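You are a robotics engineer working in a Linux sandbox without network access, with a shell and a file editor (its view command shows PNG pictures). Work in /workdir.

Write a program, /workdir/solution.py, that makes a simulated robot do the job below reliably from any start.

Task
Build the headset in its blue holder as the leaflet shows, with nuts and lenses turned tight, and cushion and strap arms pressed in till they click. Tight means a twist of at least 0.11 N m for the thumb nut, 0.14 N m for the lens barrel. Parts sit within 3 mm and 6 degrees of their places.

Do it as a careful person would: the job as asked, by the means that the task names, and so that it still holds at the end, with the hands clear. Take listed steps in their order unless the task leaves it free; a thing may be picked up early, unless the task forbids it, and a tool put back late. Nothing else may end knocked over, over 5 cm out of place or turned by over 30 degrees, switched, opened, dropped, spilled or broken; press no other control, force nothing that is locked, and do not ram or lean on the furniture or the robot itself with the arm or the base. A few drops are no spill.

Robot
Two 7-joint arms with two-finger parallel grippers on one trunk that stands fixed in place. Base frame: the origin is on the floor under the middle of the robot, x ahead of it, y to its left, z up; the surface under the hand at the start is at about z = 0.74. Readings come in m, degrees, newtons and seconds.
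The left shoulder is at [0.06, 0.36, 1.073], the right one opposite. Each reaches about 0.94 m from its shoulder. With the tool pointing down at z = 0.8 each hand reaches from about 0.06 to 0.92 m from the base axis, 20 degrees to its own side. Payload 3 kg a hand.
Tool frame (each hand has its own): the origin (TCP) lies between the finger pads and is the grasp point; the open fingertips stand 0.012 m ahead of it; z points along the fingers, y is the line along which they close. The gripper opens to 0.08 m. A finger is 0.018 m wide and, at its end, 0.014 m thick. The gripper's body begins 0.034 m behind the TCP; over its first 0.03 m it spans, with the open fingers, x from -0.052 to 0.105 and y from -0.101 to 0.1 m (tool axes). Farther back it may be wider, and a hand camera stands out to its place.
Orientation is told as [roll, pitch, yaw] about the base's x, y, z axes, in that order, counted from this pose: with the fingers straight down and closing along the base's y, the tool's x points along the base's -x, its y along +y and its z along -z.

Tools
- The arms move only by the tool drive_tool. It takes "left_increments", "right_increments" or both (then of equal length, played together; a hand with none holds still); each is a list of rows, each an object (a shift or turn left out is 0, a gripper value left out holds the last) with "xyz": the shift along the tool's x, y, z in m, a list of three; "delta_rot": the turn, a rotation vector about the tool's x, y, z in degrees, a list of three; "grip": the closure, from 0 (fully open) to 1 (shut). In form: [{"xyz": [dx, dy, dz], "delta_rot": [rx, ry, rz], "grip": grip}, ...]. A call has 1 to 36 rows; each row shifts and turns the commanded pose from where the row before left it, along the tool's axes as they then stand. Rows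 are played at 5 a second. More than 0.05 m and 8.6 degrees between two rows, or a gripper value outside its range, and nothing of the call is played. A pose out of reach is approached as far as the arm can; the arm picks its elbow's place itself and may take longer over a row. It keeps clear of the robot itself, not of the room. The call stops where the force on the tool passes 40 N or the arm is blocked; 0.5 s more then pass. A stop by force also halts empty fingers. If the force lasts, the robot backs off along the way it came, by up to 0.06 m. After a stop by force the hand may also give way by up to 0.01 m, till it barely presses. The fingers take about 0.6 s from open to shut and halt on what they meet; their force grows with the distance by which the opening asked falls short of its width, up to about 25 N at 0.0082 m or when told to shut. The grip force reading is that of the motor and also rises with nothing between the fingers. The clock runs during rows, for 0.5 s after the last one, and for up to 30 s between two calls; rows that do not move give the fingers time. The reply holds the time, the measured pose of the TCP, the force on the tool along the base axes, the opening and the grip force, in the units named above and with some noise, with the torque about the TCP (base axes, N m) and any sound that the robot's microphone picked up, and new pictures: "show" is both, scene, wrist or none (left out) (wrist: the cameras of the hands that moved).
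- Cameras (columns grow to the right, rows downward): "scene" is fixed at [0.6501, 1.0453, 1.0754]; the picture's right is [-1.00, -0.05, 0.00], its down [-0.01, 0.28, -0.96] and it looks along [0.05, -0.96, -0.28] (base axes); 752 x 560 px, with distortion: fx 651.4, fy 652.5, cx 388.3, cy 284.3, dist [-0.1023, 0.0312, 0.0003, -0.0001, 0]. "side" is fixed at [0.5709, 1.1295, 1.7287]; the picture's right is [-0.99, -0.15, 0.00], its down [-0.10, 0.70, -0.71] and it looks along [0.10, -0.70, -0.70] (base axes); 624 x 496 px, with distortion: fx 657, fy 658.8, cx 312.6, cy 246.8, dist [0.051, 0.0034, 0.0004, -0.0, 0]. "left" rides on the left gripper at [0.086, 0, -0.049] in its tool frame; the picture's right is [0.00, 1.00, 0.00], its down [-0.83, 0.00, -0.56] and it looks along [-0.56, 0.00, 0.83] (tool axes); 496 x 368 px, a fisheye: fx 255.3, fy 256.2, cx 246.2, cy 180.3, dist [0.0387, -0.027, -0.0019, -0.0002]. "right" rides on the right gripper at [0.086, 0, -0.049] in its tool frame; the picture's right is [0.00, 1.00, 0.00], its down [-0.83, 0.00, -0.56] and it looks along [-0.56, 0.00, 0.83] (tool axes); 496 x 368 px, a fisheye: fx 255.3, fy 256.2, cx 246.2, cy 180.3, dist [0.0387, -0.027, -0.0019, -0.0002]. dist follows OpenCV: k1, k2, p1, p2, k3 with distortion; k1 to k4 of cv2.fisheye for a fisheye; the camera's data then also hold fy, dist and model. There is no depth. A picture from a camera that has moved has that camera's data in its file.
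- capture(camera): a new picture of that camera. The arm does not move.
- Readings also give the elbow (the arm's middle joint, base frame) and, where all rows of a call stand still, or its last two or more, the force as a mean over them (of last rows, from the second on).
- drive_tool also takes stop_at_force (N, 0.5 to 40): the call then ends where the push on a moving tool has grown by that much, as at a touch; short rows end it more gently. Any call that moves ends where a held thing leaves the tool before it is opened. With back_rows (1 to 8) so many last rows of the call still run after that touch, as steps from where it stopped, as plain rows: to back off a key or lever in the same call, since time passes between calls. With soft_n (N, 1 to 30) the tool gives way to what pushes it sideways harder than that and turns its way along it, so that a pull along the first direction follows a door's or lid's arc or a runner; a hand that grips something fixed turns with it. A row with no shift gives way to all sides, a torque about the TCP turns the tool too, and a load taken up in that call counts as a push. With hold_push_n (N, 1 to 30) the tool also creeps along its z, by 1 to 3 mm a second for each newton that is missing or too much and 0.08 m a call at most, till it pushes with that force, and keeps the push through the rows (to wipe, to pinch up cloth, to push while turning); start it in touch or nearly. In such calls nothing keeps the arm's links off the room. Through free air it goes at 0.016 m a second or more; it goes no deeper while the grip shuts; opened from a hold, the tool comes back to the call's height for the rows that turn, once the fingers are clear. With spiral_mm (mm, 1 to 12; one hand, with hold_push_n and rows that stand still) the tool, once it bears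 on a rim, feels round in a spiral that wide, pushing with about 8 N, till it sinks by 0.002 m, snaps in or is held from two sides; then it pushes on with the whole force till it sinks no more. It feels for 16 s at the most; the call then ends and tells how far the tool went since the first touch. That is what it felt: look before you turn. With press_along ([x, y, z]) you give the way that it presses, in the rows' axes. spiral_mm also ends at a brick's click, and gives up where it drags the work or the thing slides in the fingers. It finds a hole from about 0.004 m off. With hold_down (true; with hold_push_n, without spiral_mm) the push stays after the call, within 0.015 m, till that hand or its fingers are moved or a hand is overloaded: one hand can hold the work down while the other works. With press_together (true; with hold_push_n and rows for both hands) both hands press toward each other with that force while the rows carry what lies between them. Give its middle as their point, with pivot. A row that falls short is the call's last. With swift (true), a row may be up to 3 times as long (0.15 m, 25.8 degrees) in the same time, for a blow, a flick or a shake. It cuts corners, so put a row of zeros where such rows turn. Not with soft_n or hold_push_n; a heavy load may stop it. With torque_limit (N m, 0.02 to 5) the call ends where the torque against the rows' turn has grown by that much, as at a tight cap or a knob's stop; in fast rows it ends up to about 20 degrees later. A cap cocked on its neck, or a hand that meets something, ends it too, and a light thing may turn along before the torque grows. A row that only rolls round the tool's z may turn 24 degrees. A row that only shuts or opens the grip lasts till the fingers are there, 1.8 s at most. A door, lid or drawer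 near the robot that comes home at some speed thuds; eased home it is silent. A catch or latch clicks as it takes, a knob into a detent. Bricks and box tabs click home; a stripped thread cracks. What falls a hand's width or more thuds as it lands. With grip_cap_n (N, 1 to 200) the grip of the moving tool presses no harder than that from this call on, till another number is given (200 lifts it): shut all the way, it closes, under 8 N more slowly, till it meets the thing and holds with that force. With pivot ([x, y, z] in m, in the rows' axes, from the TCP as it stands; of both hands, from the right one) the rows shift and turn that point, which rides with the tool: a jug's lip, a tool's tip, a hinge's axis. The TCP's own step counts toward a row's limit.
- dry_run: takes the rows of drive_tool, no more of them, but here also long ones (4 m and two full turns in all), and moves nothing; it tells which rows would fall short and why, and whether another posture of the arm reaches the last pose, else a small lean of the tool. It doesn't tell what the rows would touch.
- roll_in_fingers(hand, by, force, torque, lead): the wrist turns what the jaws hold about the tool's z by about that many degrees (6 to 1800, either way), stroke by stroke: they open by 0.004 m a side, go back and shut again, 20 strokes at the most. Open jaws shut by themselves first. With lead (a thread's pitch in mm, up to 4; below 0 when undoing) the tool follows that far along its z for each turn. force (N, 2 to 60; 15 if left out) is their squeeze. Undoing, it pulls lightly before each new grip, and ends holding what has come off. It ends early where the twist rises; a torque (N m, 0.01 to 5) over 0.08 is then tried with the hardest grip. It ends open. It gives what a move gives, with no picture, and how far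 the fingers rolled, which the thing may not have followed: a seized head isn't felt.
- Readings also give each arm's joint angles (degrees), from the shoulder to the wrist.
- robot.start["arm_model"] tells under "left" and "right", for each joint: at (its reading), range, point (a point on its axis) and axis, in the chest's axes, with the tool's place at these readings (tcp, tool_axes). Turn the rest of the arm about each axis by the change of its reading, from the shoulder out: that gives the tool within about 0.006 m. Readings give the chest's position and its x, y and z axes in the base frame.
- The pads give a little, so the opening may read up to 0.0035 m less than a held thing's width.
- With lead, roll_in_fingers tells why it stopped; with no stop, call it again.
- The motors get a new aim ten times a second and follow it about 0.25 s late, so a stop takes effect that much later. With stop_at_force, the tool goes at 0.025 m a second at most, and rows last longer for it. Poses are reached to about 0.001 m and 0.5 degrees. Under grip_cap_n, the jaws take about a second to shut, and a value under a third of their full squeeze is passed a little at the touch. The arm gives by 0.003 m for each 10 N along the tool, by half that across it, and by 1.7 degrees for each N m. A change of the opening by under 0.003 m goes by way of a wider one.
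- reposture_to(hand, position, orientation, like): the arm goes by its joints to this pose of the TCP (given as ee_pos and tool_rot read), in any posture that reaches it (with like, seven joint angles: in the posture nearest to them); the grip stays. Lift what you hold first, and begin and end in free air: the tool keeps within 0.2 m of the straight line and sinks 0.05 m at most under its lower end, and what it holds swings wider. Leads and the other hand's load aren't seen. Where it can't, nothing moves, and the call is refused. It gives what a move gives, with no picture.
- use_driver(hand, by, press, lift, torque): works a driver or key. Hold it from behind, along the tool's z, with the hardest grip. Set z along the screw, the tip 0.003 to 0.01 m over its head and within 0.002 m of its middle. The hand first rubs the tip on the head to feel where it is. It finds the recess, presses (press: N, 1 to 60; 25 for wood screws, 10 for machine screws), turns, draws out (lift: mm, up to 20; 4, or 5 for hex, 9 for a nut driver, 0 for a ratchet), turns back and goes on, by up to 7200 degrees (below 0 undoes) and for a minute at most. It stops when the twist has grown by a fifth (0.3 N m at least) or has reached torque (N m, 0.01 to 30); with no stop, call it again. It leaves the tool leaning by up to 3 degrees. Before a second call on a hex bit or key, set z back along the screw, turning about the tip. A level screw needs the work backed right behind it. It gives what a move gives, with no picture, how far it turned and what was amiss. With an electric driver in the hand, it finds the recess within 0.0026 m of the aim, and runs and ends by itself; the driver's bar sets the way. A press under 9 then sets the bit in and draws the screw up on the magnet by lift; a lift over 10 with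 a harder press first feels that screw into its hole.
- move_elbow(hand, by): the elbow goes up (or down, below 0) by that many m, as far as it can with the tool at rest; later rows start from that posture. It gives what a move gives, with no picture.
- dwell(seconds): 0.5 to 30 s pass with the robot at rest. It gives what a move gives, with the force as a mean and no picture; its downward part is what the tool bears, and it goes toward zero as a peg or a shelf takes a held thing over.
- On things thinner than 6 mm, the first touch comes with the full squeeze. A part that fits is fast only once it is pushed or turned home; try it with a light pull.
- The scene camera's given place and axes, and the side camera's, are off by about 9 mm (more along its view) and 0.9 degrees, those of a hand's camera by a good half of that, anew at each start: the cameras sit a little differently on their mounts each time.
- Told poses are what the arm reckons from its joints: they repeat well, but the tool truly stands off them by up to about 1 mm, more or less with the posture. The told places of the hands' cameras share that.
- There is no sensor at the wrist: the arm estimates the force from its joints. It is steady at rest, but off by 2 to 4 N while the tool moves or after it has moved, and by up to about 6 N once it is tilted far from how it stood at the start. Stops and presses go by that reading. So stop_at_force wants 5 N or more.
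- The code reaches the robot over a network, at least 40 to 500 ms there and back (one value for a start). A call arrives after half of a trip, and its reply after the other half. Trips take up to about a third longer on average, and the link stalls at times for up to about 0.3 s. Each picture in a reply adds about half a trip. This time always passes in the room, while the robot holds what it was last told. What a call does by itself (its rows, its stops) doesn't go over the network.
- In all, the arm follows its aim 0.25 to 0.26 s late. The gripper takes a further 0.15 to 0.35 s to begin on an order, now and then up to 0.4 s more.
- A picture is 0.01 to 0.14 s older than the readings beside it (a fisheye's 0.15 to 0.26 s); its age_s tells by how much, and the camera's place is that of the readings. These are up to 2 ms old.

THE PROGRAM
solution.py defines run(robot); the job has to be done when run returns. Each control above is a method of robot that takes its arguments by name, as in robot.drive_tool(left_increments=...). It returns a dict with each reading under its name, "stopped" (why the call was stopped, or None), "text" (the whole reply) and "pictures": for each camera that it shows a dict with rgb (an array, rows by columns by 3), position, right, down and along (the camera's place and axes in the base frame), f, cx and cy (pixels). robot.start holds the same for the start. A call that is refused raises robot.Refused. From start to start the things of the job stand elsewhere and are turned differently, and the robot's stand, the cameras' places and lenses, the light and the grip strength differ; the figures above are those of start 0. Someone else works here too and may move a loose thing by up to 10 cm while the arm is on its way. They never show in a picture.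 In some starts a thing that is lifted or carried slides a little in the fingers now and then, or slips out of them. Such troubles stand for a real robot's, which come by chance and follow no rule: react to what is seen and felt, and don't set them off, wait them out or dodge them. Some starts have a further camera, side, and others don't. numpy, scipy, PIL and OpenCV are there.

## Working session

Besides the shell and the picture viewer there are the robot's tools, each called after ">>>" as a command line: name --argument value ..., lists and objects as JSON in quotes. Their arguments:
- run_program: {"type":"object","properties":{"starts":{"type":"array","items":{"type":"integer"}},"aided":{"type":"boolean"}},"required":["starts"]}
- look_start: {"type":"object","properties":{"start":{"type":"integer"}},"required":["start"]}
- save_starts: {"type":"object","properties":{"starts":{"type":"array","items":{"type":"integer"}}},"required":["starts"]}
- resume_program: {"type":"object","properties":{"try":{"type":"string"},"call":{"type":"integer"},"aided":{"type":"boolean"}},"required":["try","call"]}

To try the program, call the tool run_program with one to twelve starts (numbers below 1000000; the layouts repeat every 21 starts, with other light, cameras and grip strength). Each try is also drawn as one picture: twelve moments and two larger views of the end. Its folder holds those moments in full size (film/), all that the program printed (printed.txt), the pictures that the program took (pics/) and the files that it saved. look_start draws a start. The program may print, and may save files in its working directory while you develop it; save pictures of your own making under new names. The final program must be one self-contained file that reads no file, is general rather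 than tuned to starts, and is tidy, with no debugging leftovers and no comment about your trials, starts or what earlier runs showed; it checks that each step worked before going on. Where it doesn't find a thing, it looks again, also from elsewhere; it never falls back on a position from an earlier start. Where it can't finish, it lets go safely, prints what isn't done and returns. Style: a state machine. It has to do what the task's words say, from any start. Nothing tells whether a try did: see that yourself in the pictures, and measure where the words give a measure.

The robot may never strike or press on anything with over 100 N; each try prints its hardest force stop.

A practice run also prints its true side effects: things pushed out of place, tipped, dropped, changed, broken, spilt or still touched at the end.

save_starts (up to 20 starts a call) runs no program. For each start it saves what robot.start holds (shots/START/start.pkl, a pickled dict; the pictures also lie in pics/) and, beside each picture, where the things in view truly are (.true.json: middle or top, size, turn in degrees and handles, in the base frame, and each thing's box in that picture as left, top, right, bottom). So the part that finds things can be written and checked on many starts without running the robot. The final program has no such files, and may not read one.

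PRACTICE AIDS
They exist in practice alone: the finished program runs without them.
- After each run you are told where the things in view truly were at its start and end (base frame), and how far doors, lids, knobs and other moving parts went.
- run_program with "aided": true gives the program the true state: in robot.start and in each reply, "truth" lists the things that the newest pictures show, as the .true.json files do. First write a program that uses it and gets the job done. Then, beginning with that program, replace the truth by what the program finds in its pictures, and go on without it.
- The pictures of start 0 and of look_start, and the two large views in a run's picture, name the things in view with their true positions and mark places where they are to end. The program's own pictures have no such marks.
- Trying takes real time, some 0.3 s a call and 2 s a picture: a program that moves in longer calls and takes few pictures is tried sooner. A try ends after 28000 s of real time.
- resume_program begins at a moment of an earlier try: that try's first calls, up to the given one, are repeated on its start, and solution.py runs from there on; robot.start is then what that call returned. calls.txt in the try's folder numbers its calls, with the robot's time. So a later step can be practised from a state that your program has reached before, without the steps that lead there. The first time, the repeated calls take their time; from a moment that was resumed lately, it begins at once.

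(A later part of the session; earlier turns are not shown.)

```bash
cd /workdir && sed -n 1,560p solution.py
```

```text
"""Builds the headset in its holder with two arms and their hand cameras.

The parts are found and lined up by laying the edges of their models on the pictures. A state machine
(Job) takes the places in the order of the leaflet: it fetches a part, lowers it into its seat, screws
or clicks it home where that is needed, and looks whether it sits there before it goes on.

Lengths are in millimetres and angles in degrees. A pose is a 4 x 4 matrix.
"""
import collections
import contextlib
import functools
import itertools
import math

import cv2
import numpy as np
from scipy import ndimage, optimize, spatial, special
from scipy.spatial.transform import Rotation
from scipy.stats import qmc


# ---------------------------------------------------------------- geometry

def placed(x=0.0, y=0.0, z=0.0, yaw=0.0):
    """An upright pose."""
    c, s = math.cos(math.radians(yaw)), math.sin(math.radians(yaw))
    return np.array([[c, -s, 0, x], [s, c, 0, y], [0, 0, 1, z], [0, 0, 0, 1.0]])


def frame(axes, origin):
    pose = np.eye(4)
    pose[:3, :3], pose[:3, 3] = axes, origin
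    return pose


def turn(vector):
    """The rotation matrix of a rotation vector in degrees."""
    return cv2.Rodrigues(np.radians(np.asarray(vector, float)))[0]


def turn_of(axes):
    return Rotation.from_matrix(axes[:3, :3]).as_rotvec(degrees=True)


def motion(six):
    """A pose from a shift and a rotation vector."""
    return frame(turn(six[3:]), six[:3])


def six_of(pose):
    return np.r_[pose[:3, 3], turn_of(pose)]


def inverse(pose):
    return np.linalg.inv(pose)


def apply(pose, points):
    return np.asarray(points, float) @ pose[:3, :3].T + pose[:3, 3]


def shifted(pose, shift):
    return frame(pose[:3, :3], pose[:3, 3] + shift)


def raised(pose, height):
    return shifted(pose, [0, 0, height])


def plumb_with(pose, other):
    """A pose shifted level until it is straight over or under another."""
    return frame(pose[:3, :3], [*other[:2, 3], pose[2, 3]])


def levelled(pose, z):
    return placed(*pose[:2, 3], z, yaw_of(pose))


def yaw_of(pose):
    return math.degrees(math.atan2(pose[1, 0] - pose[0, 1], pose[0, 0] + pose[1, 1]))


def tilt_of(pose):
    return math.degrees(math.acos(min(1.0, max(-1.0, pose[2, 2]))))


def wrap(angle, period=360.0):
    return (angle + period / 2) % period - period / 2


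def unit(vector):
    return vector / np.maximum(np.linalg.norm(vector, axis=-1, keepdims=True), 1e-9)


def distance(a, b):
    return float(np.linalg.norm(a[:3, 3] - b[:3, 3]))


def rectangle(u, v, length, width):
    return np.array([[1, -1], [1, 1], [-1, 1], [-1, -1]]) * [length / 2, width / 2] + [u, v]


def circle(u, v, radius, sides=24):
    angles = np.arange(sides) * 2 * np.pi / sides
    return np.c_[u + radius * np.cos(angles), v + radius * np.sin(angles)]


def mirrored(half):
    """A closed outline from its right half, given from front to back."""
    half = np.array(half, float)
    return np.r_[half, half[::-1] * [-1, 1]]


def inset(outline, by):
    along = unit(np.roll(outline, -1, 0) - outline)
    inward = np.c_[-along[:, 1], along[:, 0]]
    both = inward + np.roll(inward, 1, 0)
    return outline + by * both / np.sum(both * inward, 1, keepdims=True)


# ---------------------------------------------------------------- models of things

UP, UNDER, NOWHERE = (0, 0, 1), (0, 0, -1), (0, 0, 0)


class Shape:
    """A rigid thing in its own frame: upright prisms, and the edges a camera sees of them.

    An edge's sign is 1 where the thing's side of it is the brighter, -1 where it is the
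    darker and 0 where that depends on the light.
    """

    BORDER = 40.0

    def __init__(self, spacing, period=360, cell=0.5):
        """spacing lies between edge samples; after a turn by the period (0: any) it is the same."""
        self.spacing, self.period, self.cell = spacing, period, cell
        self.samples, self.prisms, self.swatches, self.body = [], [], {}, {}

    def line(self, a, b, sign=0, weight=1.0, seen=NOWHERE, unseen=NOWHERE, bulge=0.0):
        """A straight edge that counts while one face looks toward the camera and another away.

        With a bulge it is the right-hand outline of a rod of that radius.
        """
        a, b = np.array(a, float), np.array(b, float)
        length = np.linalg.norm(b - a)
        margin = 1.0 if length > 9 else 0.0
        count = max(1, round((length - 2 * margin) / self.spacing)) if weight else 0
        for s in margin + (np.arange(count) + 0.5) / max(count, 1) * (length - 2 * margin):
            self.samples.append([*(a + (b - a) * s / length), *((b - a) / length), sign, weight, *seen, *unseen, bulge])

    def mark(self, outline, z, sign=0, weight=1.0, face=UP):
        """A level outline, with the thing on the left of its way."""
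        for a, b in zip(outline, np.roll(outline, -1, 0)):
            self.line([*a, z], [*b, z], sign, weight, face)

    def walls(self, outline, low, high, sign=0, top=1.0, crease=0.5, sides=0.5, foot=0.5):
        """The edges of upright walls, weighted by kind; a crease is a top edge over a wall in view."""
        ends = np.roll(outline, -1, 0)
        along = unit(ends - outline)
        outward = np.c_[along[:, 1], -along[:, 0], np.zeros(len(along))]
        for a, b, before, face in zip(outline, ends, np.roll(outward, 1, 0), outward):
            self.line([*a, high], [*b, high], sign, top, UP, face)
            self.line([*a, high], [*b, high], 1, crease, UP, -face)
            self.line([*a, low], [*b, low], min(sign, 0), foot, face)
            self.line([*a, low], [*a, high], min(sign, 0), sides, before, face)
            self.line([*a, high], [*a, low], min(sign, 0), sides, face, before)
            self.line([*b, high], [*a, high], min(sign, 0), foot, face, UP)
            self.line([*b, low], [*a, low], min(sign, 0), foot, UNDER, face)

    def prism(self, outline, low, high, holes=(), **edges):
        """A solid with the edges of its outer walls."""
        self.bulk(outline, low, high, holes)
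        self.walls(outline, low, high, **edges)

    def bulk(self, outline, low, high, holes=()):
        """A solid that hides and obstructs."""
        self.prisms.append((low, high, outline, holes))

    def swatch(self, colour, points, z):
        """Places where the thing shows a known colour from above."""
        self.swatches.setdefault(colour, []).extend((u, v, z) for u, v in points)

    def body_colour(self, colour, points, z):
        """Places inside a thing whose sides and back have another colour than its top."""
        self.body = {colour: [(u, v, z) for u, v in points]}

    def finish(self):
        table = np.array(self.samples)
        self.points, self.tangents = table[:, :3], table[:, 3:6]
        self.signs, self.weights = table[:, 6], table[:, 7]
        self.faces = table[:, 8:14].reshape(-1, 2, 3)
        self.bulges = table[:, 14:15]
        corners = np.concatenate([outline for _, _, outline, _ in self.prisms])
        self.height = max(high for _, high, _, _ in self.prisms)
        self.radius = float(np.linalg.norm(corners, axis=1).max())
        self.origin = corners.min(0) - self.BORDER
        bottom = min(low for low, _, _, _ in self.prisms)
        self.box = np.array([np.r_[corners.min(0), bottom] - self.BORDER,
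                             np.r_[corners.max(0), self.height] + self.BORDER])
        self.middle = self.box.mean(0)
        self.extent = float(np.linalg.norm(np.abs(self.box).max(0) - self.BORDER)) + self.BORDER
        size = np.ceil((corners.max(0) + self.BORDER - self.origin) / self.cell).astype(int)
        layers = {}
        for low, high, outline, holes in self.prisms:
            mask = np.zeros(4 * size[::-1], np.uint8)
            for ring, value in [(outline, 255)] + [(hole, 0) for hole in holes]:
                cells = np.round((ring - self.origin) / self.cell * 4 - 0.5).astype(np.int32)
                cv2.fillPoly(mask, [cells], value)
            mask = cv2.resize(mask, tuple(size), interpolation=cv2.INTER_AREA) > 160
            layers[low, high] = layers.get((low, high), False) | mask
        self.layers = []
        for (low, high), mask in layers.items():
            outside, inside = ndimage.distance_transform_edt(~mask), ndimage.distance_transform_edt(mask)
            field = np.where(mask, 0.5 - inside, outside - 0.5) * self.cell
            self.layers.append((low, high, field.astype(np.float32).T))
        return self

    def clearance(self, points):
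        """How far points in the thing's frame are from it; negative inside, BORDER at most."""
        size = self.layers[0][2].shape
        cells = np.floor((points[..., :2] - self.origin) / self.cell).astype(int)
        i, j = np.clip(cells[..., 0], 0, size[0] - 1), np.clip(cells[..., 1], 0, size[1] - 1)
        least = np.full(points.shape[:-1], self.BORDER)
        for low, high, field in self.layers:
            across = field[i, j]
            over = np.maximum(points[..., 2] - high, low - points[..., 2])
            gap = np.hypot(np.maximum(across, 0), np.maximum(over, 0))
            least = np.minimum(least, gap + np.minimum(np.maximum(across, over), 0))
        return least

    def hides(self, points, eye):
        """Which points, in the thing's frame, it hides from the eye."""
        way = unit(eye - points)
        hidden = np.zeros(len(points), bool)
        nearest = np.clip(-np.sum(points * way, 1), 0, None)
        near = np.linalg.norm(points + way * nearest[:, None], axis=1) < self.radius + self.height
        index = np.flatnonzero(near)
        reach = np.linalg.norm(eye - points[index], axis=1)
        gone = np.full(len(index), 1.0)
        for _ in range(40):
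            if not len(index):
                break
            gap = self.clearance(points[index] + way[index] * gone[:, None])
            hidden[index[gap < -0.3]] = True
            gone = gone + np.maximum(gap, 1.0)
            going = (gap >= -0.3) & (gone < reach)
            index, gone, reach = index[going], gone[going], reach[going]
        return hidden


def grid(u, v, length, width, columns, rows):
    us = np.linspace(-length / 2, length / 2, columns) if columns > 1 else [0]
    vs = np.linspace(-width / 2, width / 2, rows) if rows > 1 else [0]
    return [(u + a, v + b) for a in us for b in vs]


def around(outline, count):
    """Points spread evenly along a closed outline."""
    ring = np.r_[outline, outline[:1]]
    run = np.r_[0, np.cumsum(np.linalg.norm(np.diff(ring, axis=0), axis=1))]
    at = (np.arange(count) + 0.5) / count * run[-1]
    return np.c_[np.interp(at, run, ring[:, 0]), np.interp(at, run, ring[:, 1])]


@functools.cache
def solid_points(shape):
    """Points along the edges of a thing's solids."""
    points = []
    for low, high, outline, _ in shape.prisms:
        length = np.linalg.norm(np.roll(outline, -1, 0) - outline, axis=1).sum()
        ring = np.r_[outline[::max(1, len(outline) // 8)], around(outline, math.ceil(length / 6))]
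        points += [np.c_[ring, np.full(len(ring), z)] for z in (low, high)]
    return np.concatenate(points)


def resting(shape, spin, yaw=0.0):
    """The pose of a thing turned back by a yaw, then by a rotation vector, lying with its middle over the origin."""
    axes = turn(spin) @ turn([0, 0, -yaw])
    pose = frame(axes, -axes @ shape.middle)
    return raised(pose, -apply(pose, solid_points(shape))[:, 2].min())


def room(points, things, radii=0.0, enough=Shape.BORDER):
    """The least distance from points or balls to any of the things, up to what is enough."""
    radii = np.broadcast_to(radii, len(points))
    least, low, high = min(enough, Shape.BORDER - radii.max()), points.min(0), points.max(0)
    for shape, pose in things:
        if math.dist(pose[:3, 3], np.clip(pose[:3, 3], low, high)) < shape.extent:
            local = (points - pose[:3, 3]) @ pose[:3, :3]
            slack = (Shape.BORDER - least - radii)[:, None]
            near = np.all((local > shape.box[0] + slack) & (local < shape.box[1] - slack), 1)
            if near.any():
                least = min(least, float((shape.clearance(local[near]) - radii[near]).min()))
    return least


# The headset's frame: x runs along it, y from the nose to the brow, z up from the bench.
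STUD = 73.0
EYE = (32.0, 7.0)
PLATE = 6.0
POCKET = (47.0, -33.5)
BAY = 39.0
SOCKET = 99.5
BROW = [(62.4 + 29.6 * math.sin(a), -18.4 - 29.6 * math.cos(a)) for a in np.radians(np.arange(0, 91, 22.5))]
BROW += [(u, -v) for u, v in BROW[::-1]]
VISOR = mirrored([(5, -28), (12, -32), (20, -44), (28, -48)] + BROW)
BARE = dict(crease=0, sides=0, foot=0)


def cover_shape(shape=None):
    """The front cover with its studs and camera pockets, alone or added to a shape."""
    shape = shape or Shape(4.0)
    shape.bulk(VISOR, 6, 21, [inset(VISOR, 3)])
    shape.mark(VISOR, 21, 1)
    shape.mark(inset(VISOR, 3)[::-1], 21, 1, 0.6)
    shape.bulk(VISOR, 6, 11)
    for side in (-1, 1):
        shape.prism(rectangle(side * STUD, 5, 9.6, 41.6), 11, 15, sign=1, top=0.4, crease=0.4, sides=0, foot=0)
        shape.prism(circle(side * STUD, 0, 2.5, 12), 15, 55, top=0, crease=0, sides=0.4, foot=0)
        shape.bulk(circle(side * STUD, 0, 2.5, 12), 15, 60)
        shape.mark(circle(side * POCKET[0], POCKET[1], 5, 12), 11.2, -1, 2.0)
        shape.bulk(rectangle(side * POCKET[0], POCKET[1], 21.2, 21.2), 11, 16.5,
                   [rectangle(side * POCKET[0], POCKET[1], 17, 17)])
    shape.swatch('white', grid(0, 10, 110, 30, 5, 2), 11)
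    return shape.finish()


def holder_shape():
    """The blue holder with the front cover between its posts."""
    shape = Shape(4.0)
    plate = rectangle(0, 0, 235.4, 135.4)
    shape.prism(plate, 0, 6, top=0.6, **BARE)
    for side, (u, v) in itertools.product((-1, 1), ((50, -54.6), (50, 54.6), (98.6, 0))):
        shape.prism(circle(side * u, v, 6.1, 12), 6, 15.5, sign=-1, crease=0)
    shape.swatch('blue', around(inset(plate, 4), 28), 6)
    shape.swatch('blue', [(0, -40), (0, -46), (0, -52), (-8, -46), (8, -46)], 6)
    return cover_shape(shape)


def camera_shape():
    shape = Shape(1.5, 90)
    shape.prism(rectangle(0, 0, 15.4, 15.4), 0, 15.5, sides=1.0, foot=0.6)
    shape.mark(rectangle(0, 0, 9.2, 9.2), 16.2, -1)
    shape.mark(circle(0, 0, 4.9, 18)[::-1], -0.1, -1, 1.3, UNDER)
    shape.swatch('orange', around(rectangle(0, 0, 12.5, 12.5), 8), 15.5)
    shape.swatch('bench', circle(0, 0, 24, 8), 0)
    return shape.finish()


def board_shape():
    shape = Shape(3.0)
    shape.prism(rectangle(0, 0, 160, 56), 0, 2, crease=0, sides=0, foot=1.0)
    shape.prism(rectangle(0, 0, 16, 32), 2, 12.5, top=0.3, **BARE)
    for u, length, width in (-BAY, 49, 37), (BAY, 41, 41):
        bay = rectangle(u, 0, length, width)
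        shape.prism(inset(bay, -2), 2, 5.5, [bay], sign=-1, top=0.4, crease=0, sides=0, foot=0.4)
        shape.walls(bay[::-1], 2, 5.5, sign=-1, top=0.4, crease=0, sides=0, foot=0.4)
    for side in (-1, 1):
        shape.mark(circle(side * STUD, -PLATE, 5.1, 12), 2, 1, 2.0)
    shape.swatch('green', grid(-BAY, 0, 36, 22, 4, 3) + grid(BAY, 0, 26, 26, 3, 3) + grid(0, 15, 146, 0, 2, 1), 2)
    shape.swatch('bench', around(rectangle(0, 0, 172, 68), 16), 0)
    return shape.finish()


def battery_shape():
    shape = Shape(2.5, 180)
    shape.prism(rectangle(0, 0, 47, 35), 0, 9.4)
    for side in (-1, 1):
        shape.line((side * 17, -17, 9.4), (side * 17, 17, 9.4))
        shape.swatch('brass', grid(side * 20.3, 0, 0, 26, 1, 4), 9.4)
    shape.swatch('label', grid(0, 0, 26, 26, 2, 3), 9.4)
    shape.body_colour('label', around(rectangle(0, 0, 41, 29), 16), 4.5)
    return shape.finish()


def fan_shape():
    shape = Shape(2.5, 90)
    outline = mirrored([(18, -19.6), (19.6, -18), (19.6, 18), (18, 19.6)])
    shape.prism(outline, 0, 9, sign=-1, top=0, crease=0, foot=1.0)
    shape.walls(outline, 0, 9, **BARE)
    shape.mark(circle(0, 0, 7.8, 16), 9, 1, 2.5)
    shape.swatch('dark', grid(0, 0, 32, 32, 4, 4), 9)
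    shape.swatch('bench', around(rectangle(0, 0, 60, 60), 12), 0)
    return shape.finish()


def carrier_shape():
    shape = Shape(3.0)
    shape.prism(rectangle(0, 0, 160, 55.6), 11, 14, crease=0.7, sides=0, foot=0.3)
    for side in (-1, 1):
        shape.bulk(rectangle(side * STUD, 0, 14, 44), 0, 11)
        shape.mark(rectangle(side * STUD, 0, 14, 44)[::-1], 0, weight=0.5, face=UNDER)
        shape.mark(circle(side * STUD, -PLATE, 3.5, 12)[::-1], 0, -1, 2.0, UNDER)
        bay = rectangle(side * EYE[0], EYE[1] - PLATE, 44.8, 44.8)
        shape.prism(inset(bay, -2.5), 14, 17.5, [bay], sign=-1, top=0, crease=0, sides=0, foot=0.3)
        shape.walls(bay[::-1], 14, 17.5, sign=-1, top=0, crease=0, sides=0, foot=0.6)
        shape.mark(circle(side * STUD, -PLATE, 3.5, 12), 14, -1, 2.0)
        shape.swatch('grey', grid(side * EYE[0], 0, 30, 30, 3, 3) + grid(side * 69, 12, 10, 18, 2, 2), 14)
    shape.swatch('bench', around(rectangle(0, 0, 184, 80), 16), 0)
    return shape.finish()


def screen_shape():
    shape = Shape(2.5, 90)
    shape.prism(rectangle(0, 0, 44, 44), 0, 9, top=0.4, crease=0.4)
    shape.mark(rectangle(0, 0, 40.5, 40.5), 9, -1)
    shape.swatch('navy', grid(0, 0, 32, 32, 4, 4), 9)
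    shape.body_colour('label', around(rectangle(0, 0, 39, 39), 16), 4.5)
    shape.swatch('bench', around(rectangle(0, 0, 64, 64), 8), 0)
    return shape.finish()


def housing_shape():
    shape = Shape(3.5)
    eyes = [circle(side * EYE[0], EYE[1], 21.3) for side in (-1, 1)]
    shape.prism(VISOR, 0, 34, [inset(VISOR, 2.7)], sign=1, sides=0.3, foot=0.1)
    shape.walls(inset(VISOR, 2.7)[::-1], 25.9, 34, sign=1, crease=0.3, sides=0)
    shape.bulk(VISOR, 22, 25.5, eyes)
    for side, eye in zip((-1, 1), eyes):
        shape.prism(circle(side * EYE[0], EYE[1], 23.8), 25.5, 31.3, [eye], top=0.4, crease=0.4, sides=0, foot=0)
        shape.mark(eye[::-1], 31.3, 0, 0.5)
        shape.mark(circle(side * STUD, 0, 3.5, 8), 26.2, -1, 2.0)
        slot = rectangle(side * SOCKET, 0, 9, 18.5)
        shape.prism(rectangle(side * SOCKET, 0, 15.8, 25.1), 12, 31.8, [slot], sign=1, sides=0.3, foot=0.2)
        shape.mark(slot[::-1], 31.8, 1, 1.5)
        shape.swatch('dark', [(side * u, v) for u, v in ((0, 36), (20, 37), (45, 36), (66, 28), (74, 14), (74, -16),
                                                         (62, -32), (40, -32), (4, -16))], 30)
    shape.swatch('white', around(inset(VISOR, 1.5), 20), 34)
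    return shape.finish()


def nut_shape():
    shape = Shape(1.5, 0)
    shape.prism(circle(0, 0, 7.9), 7, 17.2, sides=1.0, foot=0.3)
    shape.prism(circle(0, 0, 6.1), 0, 7, top=0, crease=0, sides=0.3, foot=0.3)
    shape.mark(circle(0, 0, 2.8, 12), 17.2, -1, 2.0)
    shape.mark(circle(0, 0, 2.8, 12)[::-1], 0, -1, 2.0, UNDER)
    shape.swatch('brass', circle(0, 0, 5.3, 8), 17.2)
    shape.swatch('bench', circle(0, 0, 22, 8), 0)
    return shape.finish()


def lens_shape():
    shape = Shape(2.5, 0)
    bore = circle(0, 0, 18.9, 36)
    shape.prism(circle(0, 0, 24.5, 48), 7.3, 20.2, [bore], sign=-1, top=0, crease=1.0, sides=0.7, foot=0.7)
    shape.prism(circle(0, 0, 23.5, 48), 20.2, 21.5, [bore], sign=-1, **BARE)
    shape.walls(bore[::-1], 17.4, 21.5, top=0.5, crease=0.8, sides=0, foot=0.3)
    shape.bulk(circle(0, 0, 19.3), 0, 16.5)
    shape.mark(circle(0, 0, 19.3, 36)[::-1], 0, face=UNDER)
    shape.body_colour('dark', np.r_[circle(0, 0, 19, 8), circle(0, 0, 8, 4)], 12)
    shape.swatch('teal', np.r_[circle(0, 0, 13, 8), circle(0, 0, 6, 4)], 19)
    shape.swatch('dark', circle(0, 0, 22, 8), 21)
    shape.swatch('bench', circle(0, 0, 42, 8), 0)
    return shape.finish()


def cushion_shape():
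    shape = Shape(3.5)
    rim = mirrored([(28, -48), (44, -48)] + BROW + [(44, 48), (28, 48), (14, 48)])
    across = np.abs(inset(rim, 6)[:, 0]) / 86
    height = 28.3 - 2.4 * across + 22.4 * across ** 2
    outer, inner = np.c_[inset(rim, 4.4), height], np.c_[inset(rim, 8.3), height - 2.2]
    for a, b in itertools.pairwise(range(len(rim))):
        along = unit(rim[b] - rim[a])
        face = np.array([along[1], -along[0], 0])
        shape.line(outer[a], outer[b], bulge=3.7)
        shape.line(inner[b], inner[a], bulge=6.0)
        shape.line([*rim[a], 5.4], [*rim[b], 5.4], -1, 0.7, face)
        shape.line([*inset(rim, 5.7)[b], 0.5], [*inset(rim, 5.7)[a], 0.5], -1, 0.7, -face)
        top = 4 * round(min(height[a], height[b]) / 4)
        for near, far, low in (0.6, 5, 0), (2.5, 12, top - 5):
            shape.bulk(np.r_[inset(rim, near)[[a, b]], inset(rim, far)[[b, a]]], low, top)
    middle = np.c_[inset(rim, 7), height + 3]
    for level in 33, 41, 50:
        shape.swatch('foam', middle[np.abs(middle[:, 2] - level) < 4.5, :2], level)
    shape.swatch('bench', grid(0, 0, 80, 0, 5, 1) + grid(0, -41, 24, 0, 5, 1), 0)
    return shape.finish()


def strap_shape():
    shape = Shape(2.5)
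    shape.prism(rectangle(10.4, 0, 96.8, 24.2), 0, 10.8, sign=1)
    shape.prism(np.array([(-38, 9), (-55.4, 9), (-59.5, 6.8), (-59.5, -6.8), (-55.4, -9), (-38, -9)]),
                1.7, 9.6, sign=-1, crease=0, foot=0.7)
    slot = rectangle(49.9, 0, 3.9, 17.9)
    shape.mark(slot, 10.9, -1)
    shape.mark(slot[::-1], 0, -1, face=UNDER)
    shape.swatch('white', grid(-25, 0, 18, 14, 3, 2) + grid(30, 0, 22, 14, 3, 2), 10.8)
    shape.swatch('dark', grid(-49, 0, 12, 10, 2, 2), 9.6)
    shape.swatch('bench', grid(0, 0, 90, 46, 4, 2), 0)
    return shape.finish()


LEAN = frame(turn([60, 0, 0]), [0, 0, 5])


def leaflet_shape():
    """The leaflet as it is seen, from the middle of its foot."""
    shape = Shape(8.0, cell=2.0)
    corners = apply(LEAN, [(-209, 0, 0), (209, 0, 0), (209, 299, 0), (-209, 299, 0)])
    for a, b in zip(corners, np.roll(corners, -1, 0)):
        shape.line(a, b, 1)
    shape.bulk(rectangle(0, 30, 400, 10), 0, 5)
    for up, us in (6, np.linspace(-200, 200, 21)), (40, (-202, -60, 202)), (80, (-202, -60, 202)):
        _, v, z = apply(LEAN, [0, up, 0])
        shape.swatch('white', [(u, v) for u in us], z)
    shape.swatch('bench', grid(0, -12, 440, 0, 16, 1) + grid(0, 15, 450, 20, 2, 3), 0)
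    return shape.finish()


def stand_shape():
    """The room that the leaflet and its stand take up, in the plane of the sheet."""
    shape = Shape(100.0, cell=2.0)
    shape.prism(rectangle(0, 145, 430, 320), -120, 2)
    return shape.finish()


def brink_shape():
    """What lies beyond the edges of the bench, in the holder's frame."""
    shape = Shape(1000.0, cell=4.0)
    shape.prism(rectangle(0, 50, 1700, 900), -40, -1, [rectangle(0, 80, 1184, 640)])
    return shape.finish()


# ---------------------------------------------------------------- the parts and their places

DOWN = np.diag([-1.0, 1.0, -1.0])
FINGER_TIP, FINGER_HALF = 12.0, 9.0
TILTS = (-20, -10, 0, 10, 20, 30, 40, 50)
MIDDLE, LENGTHWISE, CROSSWISE, ALL_ROUND = [(0, 0)], (90, 270), (0, 180), range(0, 360, 15)
SQUARE = LENGTHWISE + CROSSWISE
ON_FOOT, ON_END, ON_EDGE, ON_BACK = (0, 0, 0), (0, 90, 0), (90, 0, 0), (0, 180, 0)
ANY_WAY = ON_FOOT, ON_END, ON_BACK

# The tool's pose in a part's frame, the width between the pads (0 for a mere touch), what speaks against
# the grasp, and whether it is firm enough to fit the part with or only serves to move it. One for a part
# that has tipped over has a landing: the pose on the bench in which to let go, so that the part falls back.
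Grasp = collections.namedtuple('Grasp', 'pose width cost firm landing', defaults=[None])
# How many degrees a thread takes to come home, and the twist in N m that proves it tight.
Thread = collections.namedtuple('Thread', 'angle torque')


def pinches(spots, yaws, width, floors, tilts=TILTS, best_tilt=15, cost=0.0, firm=True):
    """Grasps across a part at each spot, closing direction, fingertip height and lean of the tool."""
    grasps = []
    for (u, v), yaw, floor, tilt in itertools.product(spots, yaws, floors, tilts):
        c, s = math.cos(math.radians(tilt)), math.sin(math.radians(tilt))
        tool = frame(turn([0, tilt, 0]) @ DOWN, [3 * s, 0, floor + FINGER_TIP * c + FINGER_HALF * abs(s)])
        extra = abs(tilt - best_tilt) / 30 + 0.15 * (floor - floors[0])
        grasps.append(Grasp(placed(u, v, 0, yaw) @ tool, width, cost + extra, firm))
    return grasps


def skewed(yaws, width, floor, spots=MIDDLE, skews=(15, 30)):
    """Grasps across a flat part that close at a slant to its sides, for when nothing else has room."""
    grasps = []
    for skew in skews:
        c, s = math.cos(math.radians(skew)), math.sin(math.radians(skew))
```

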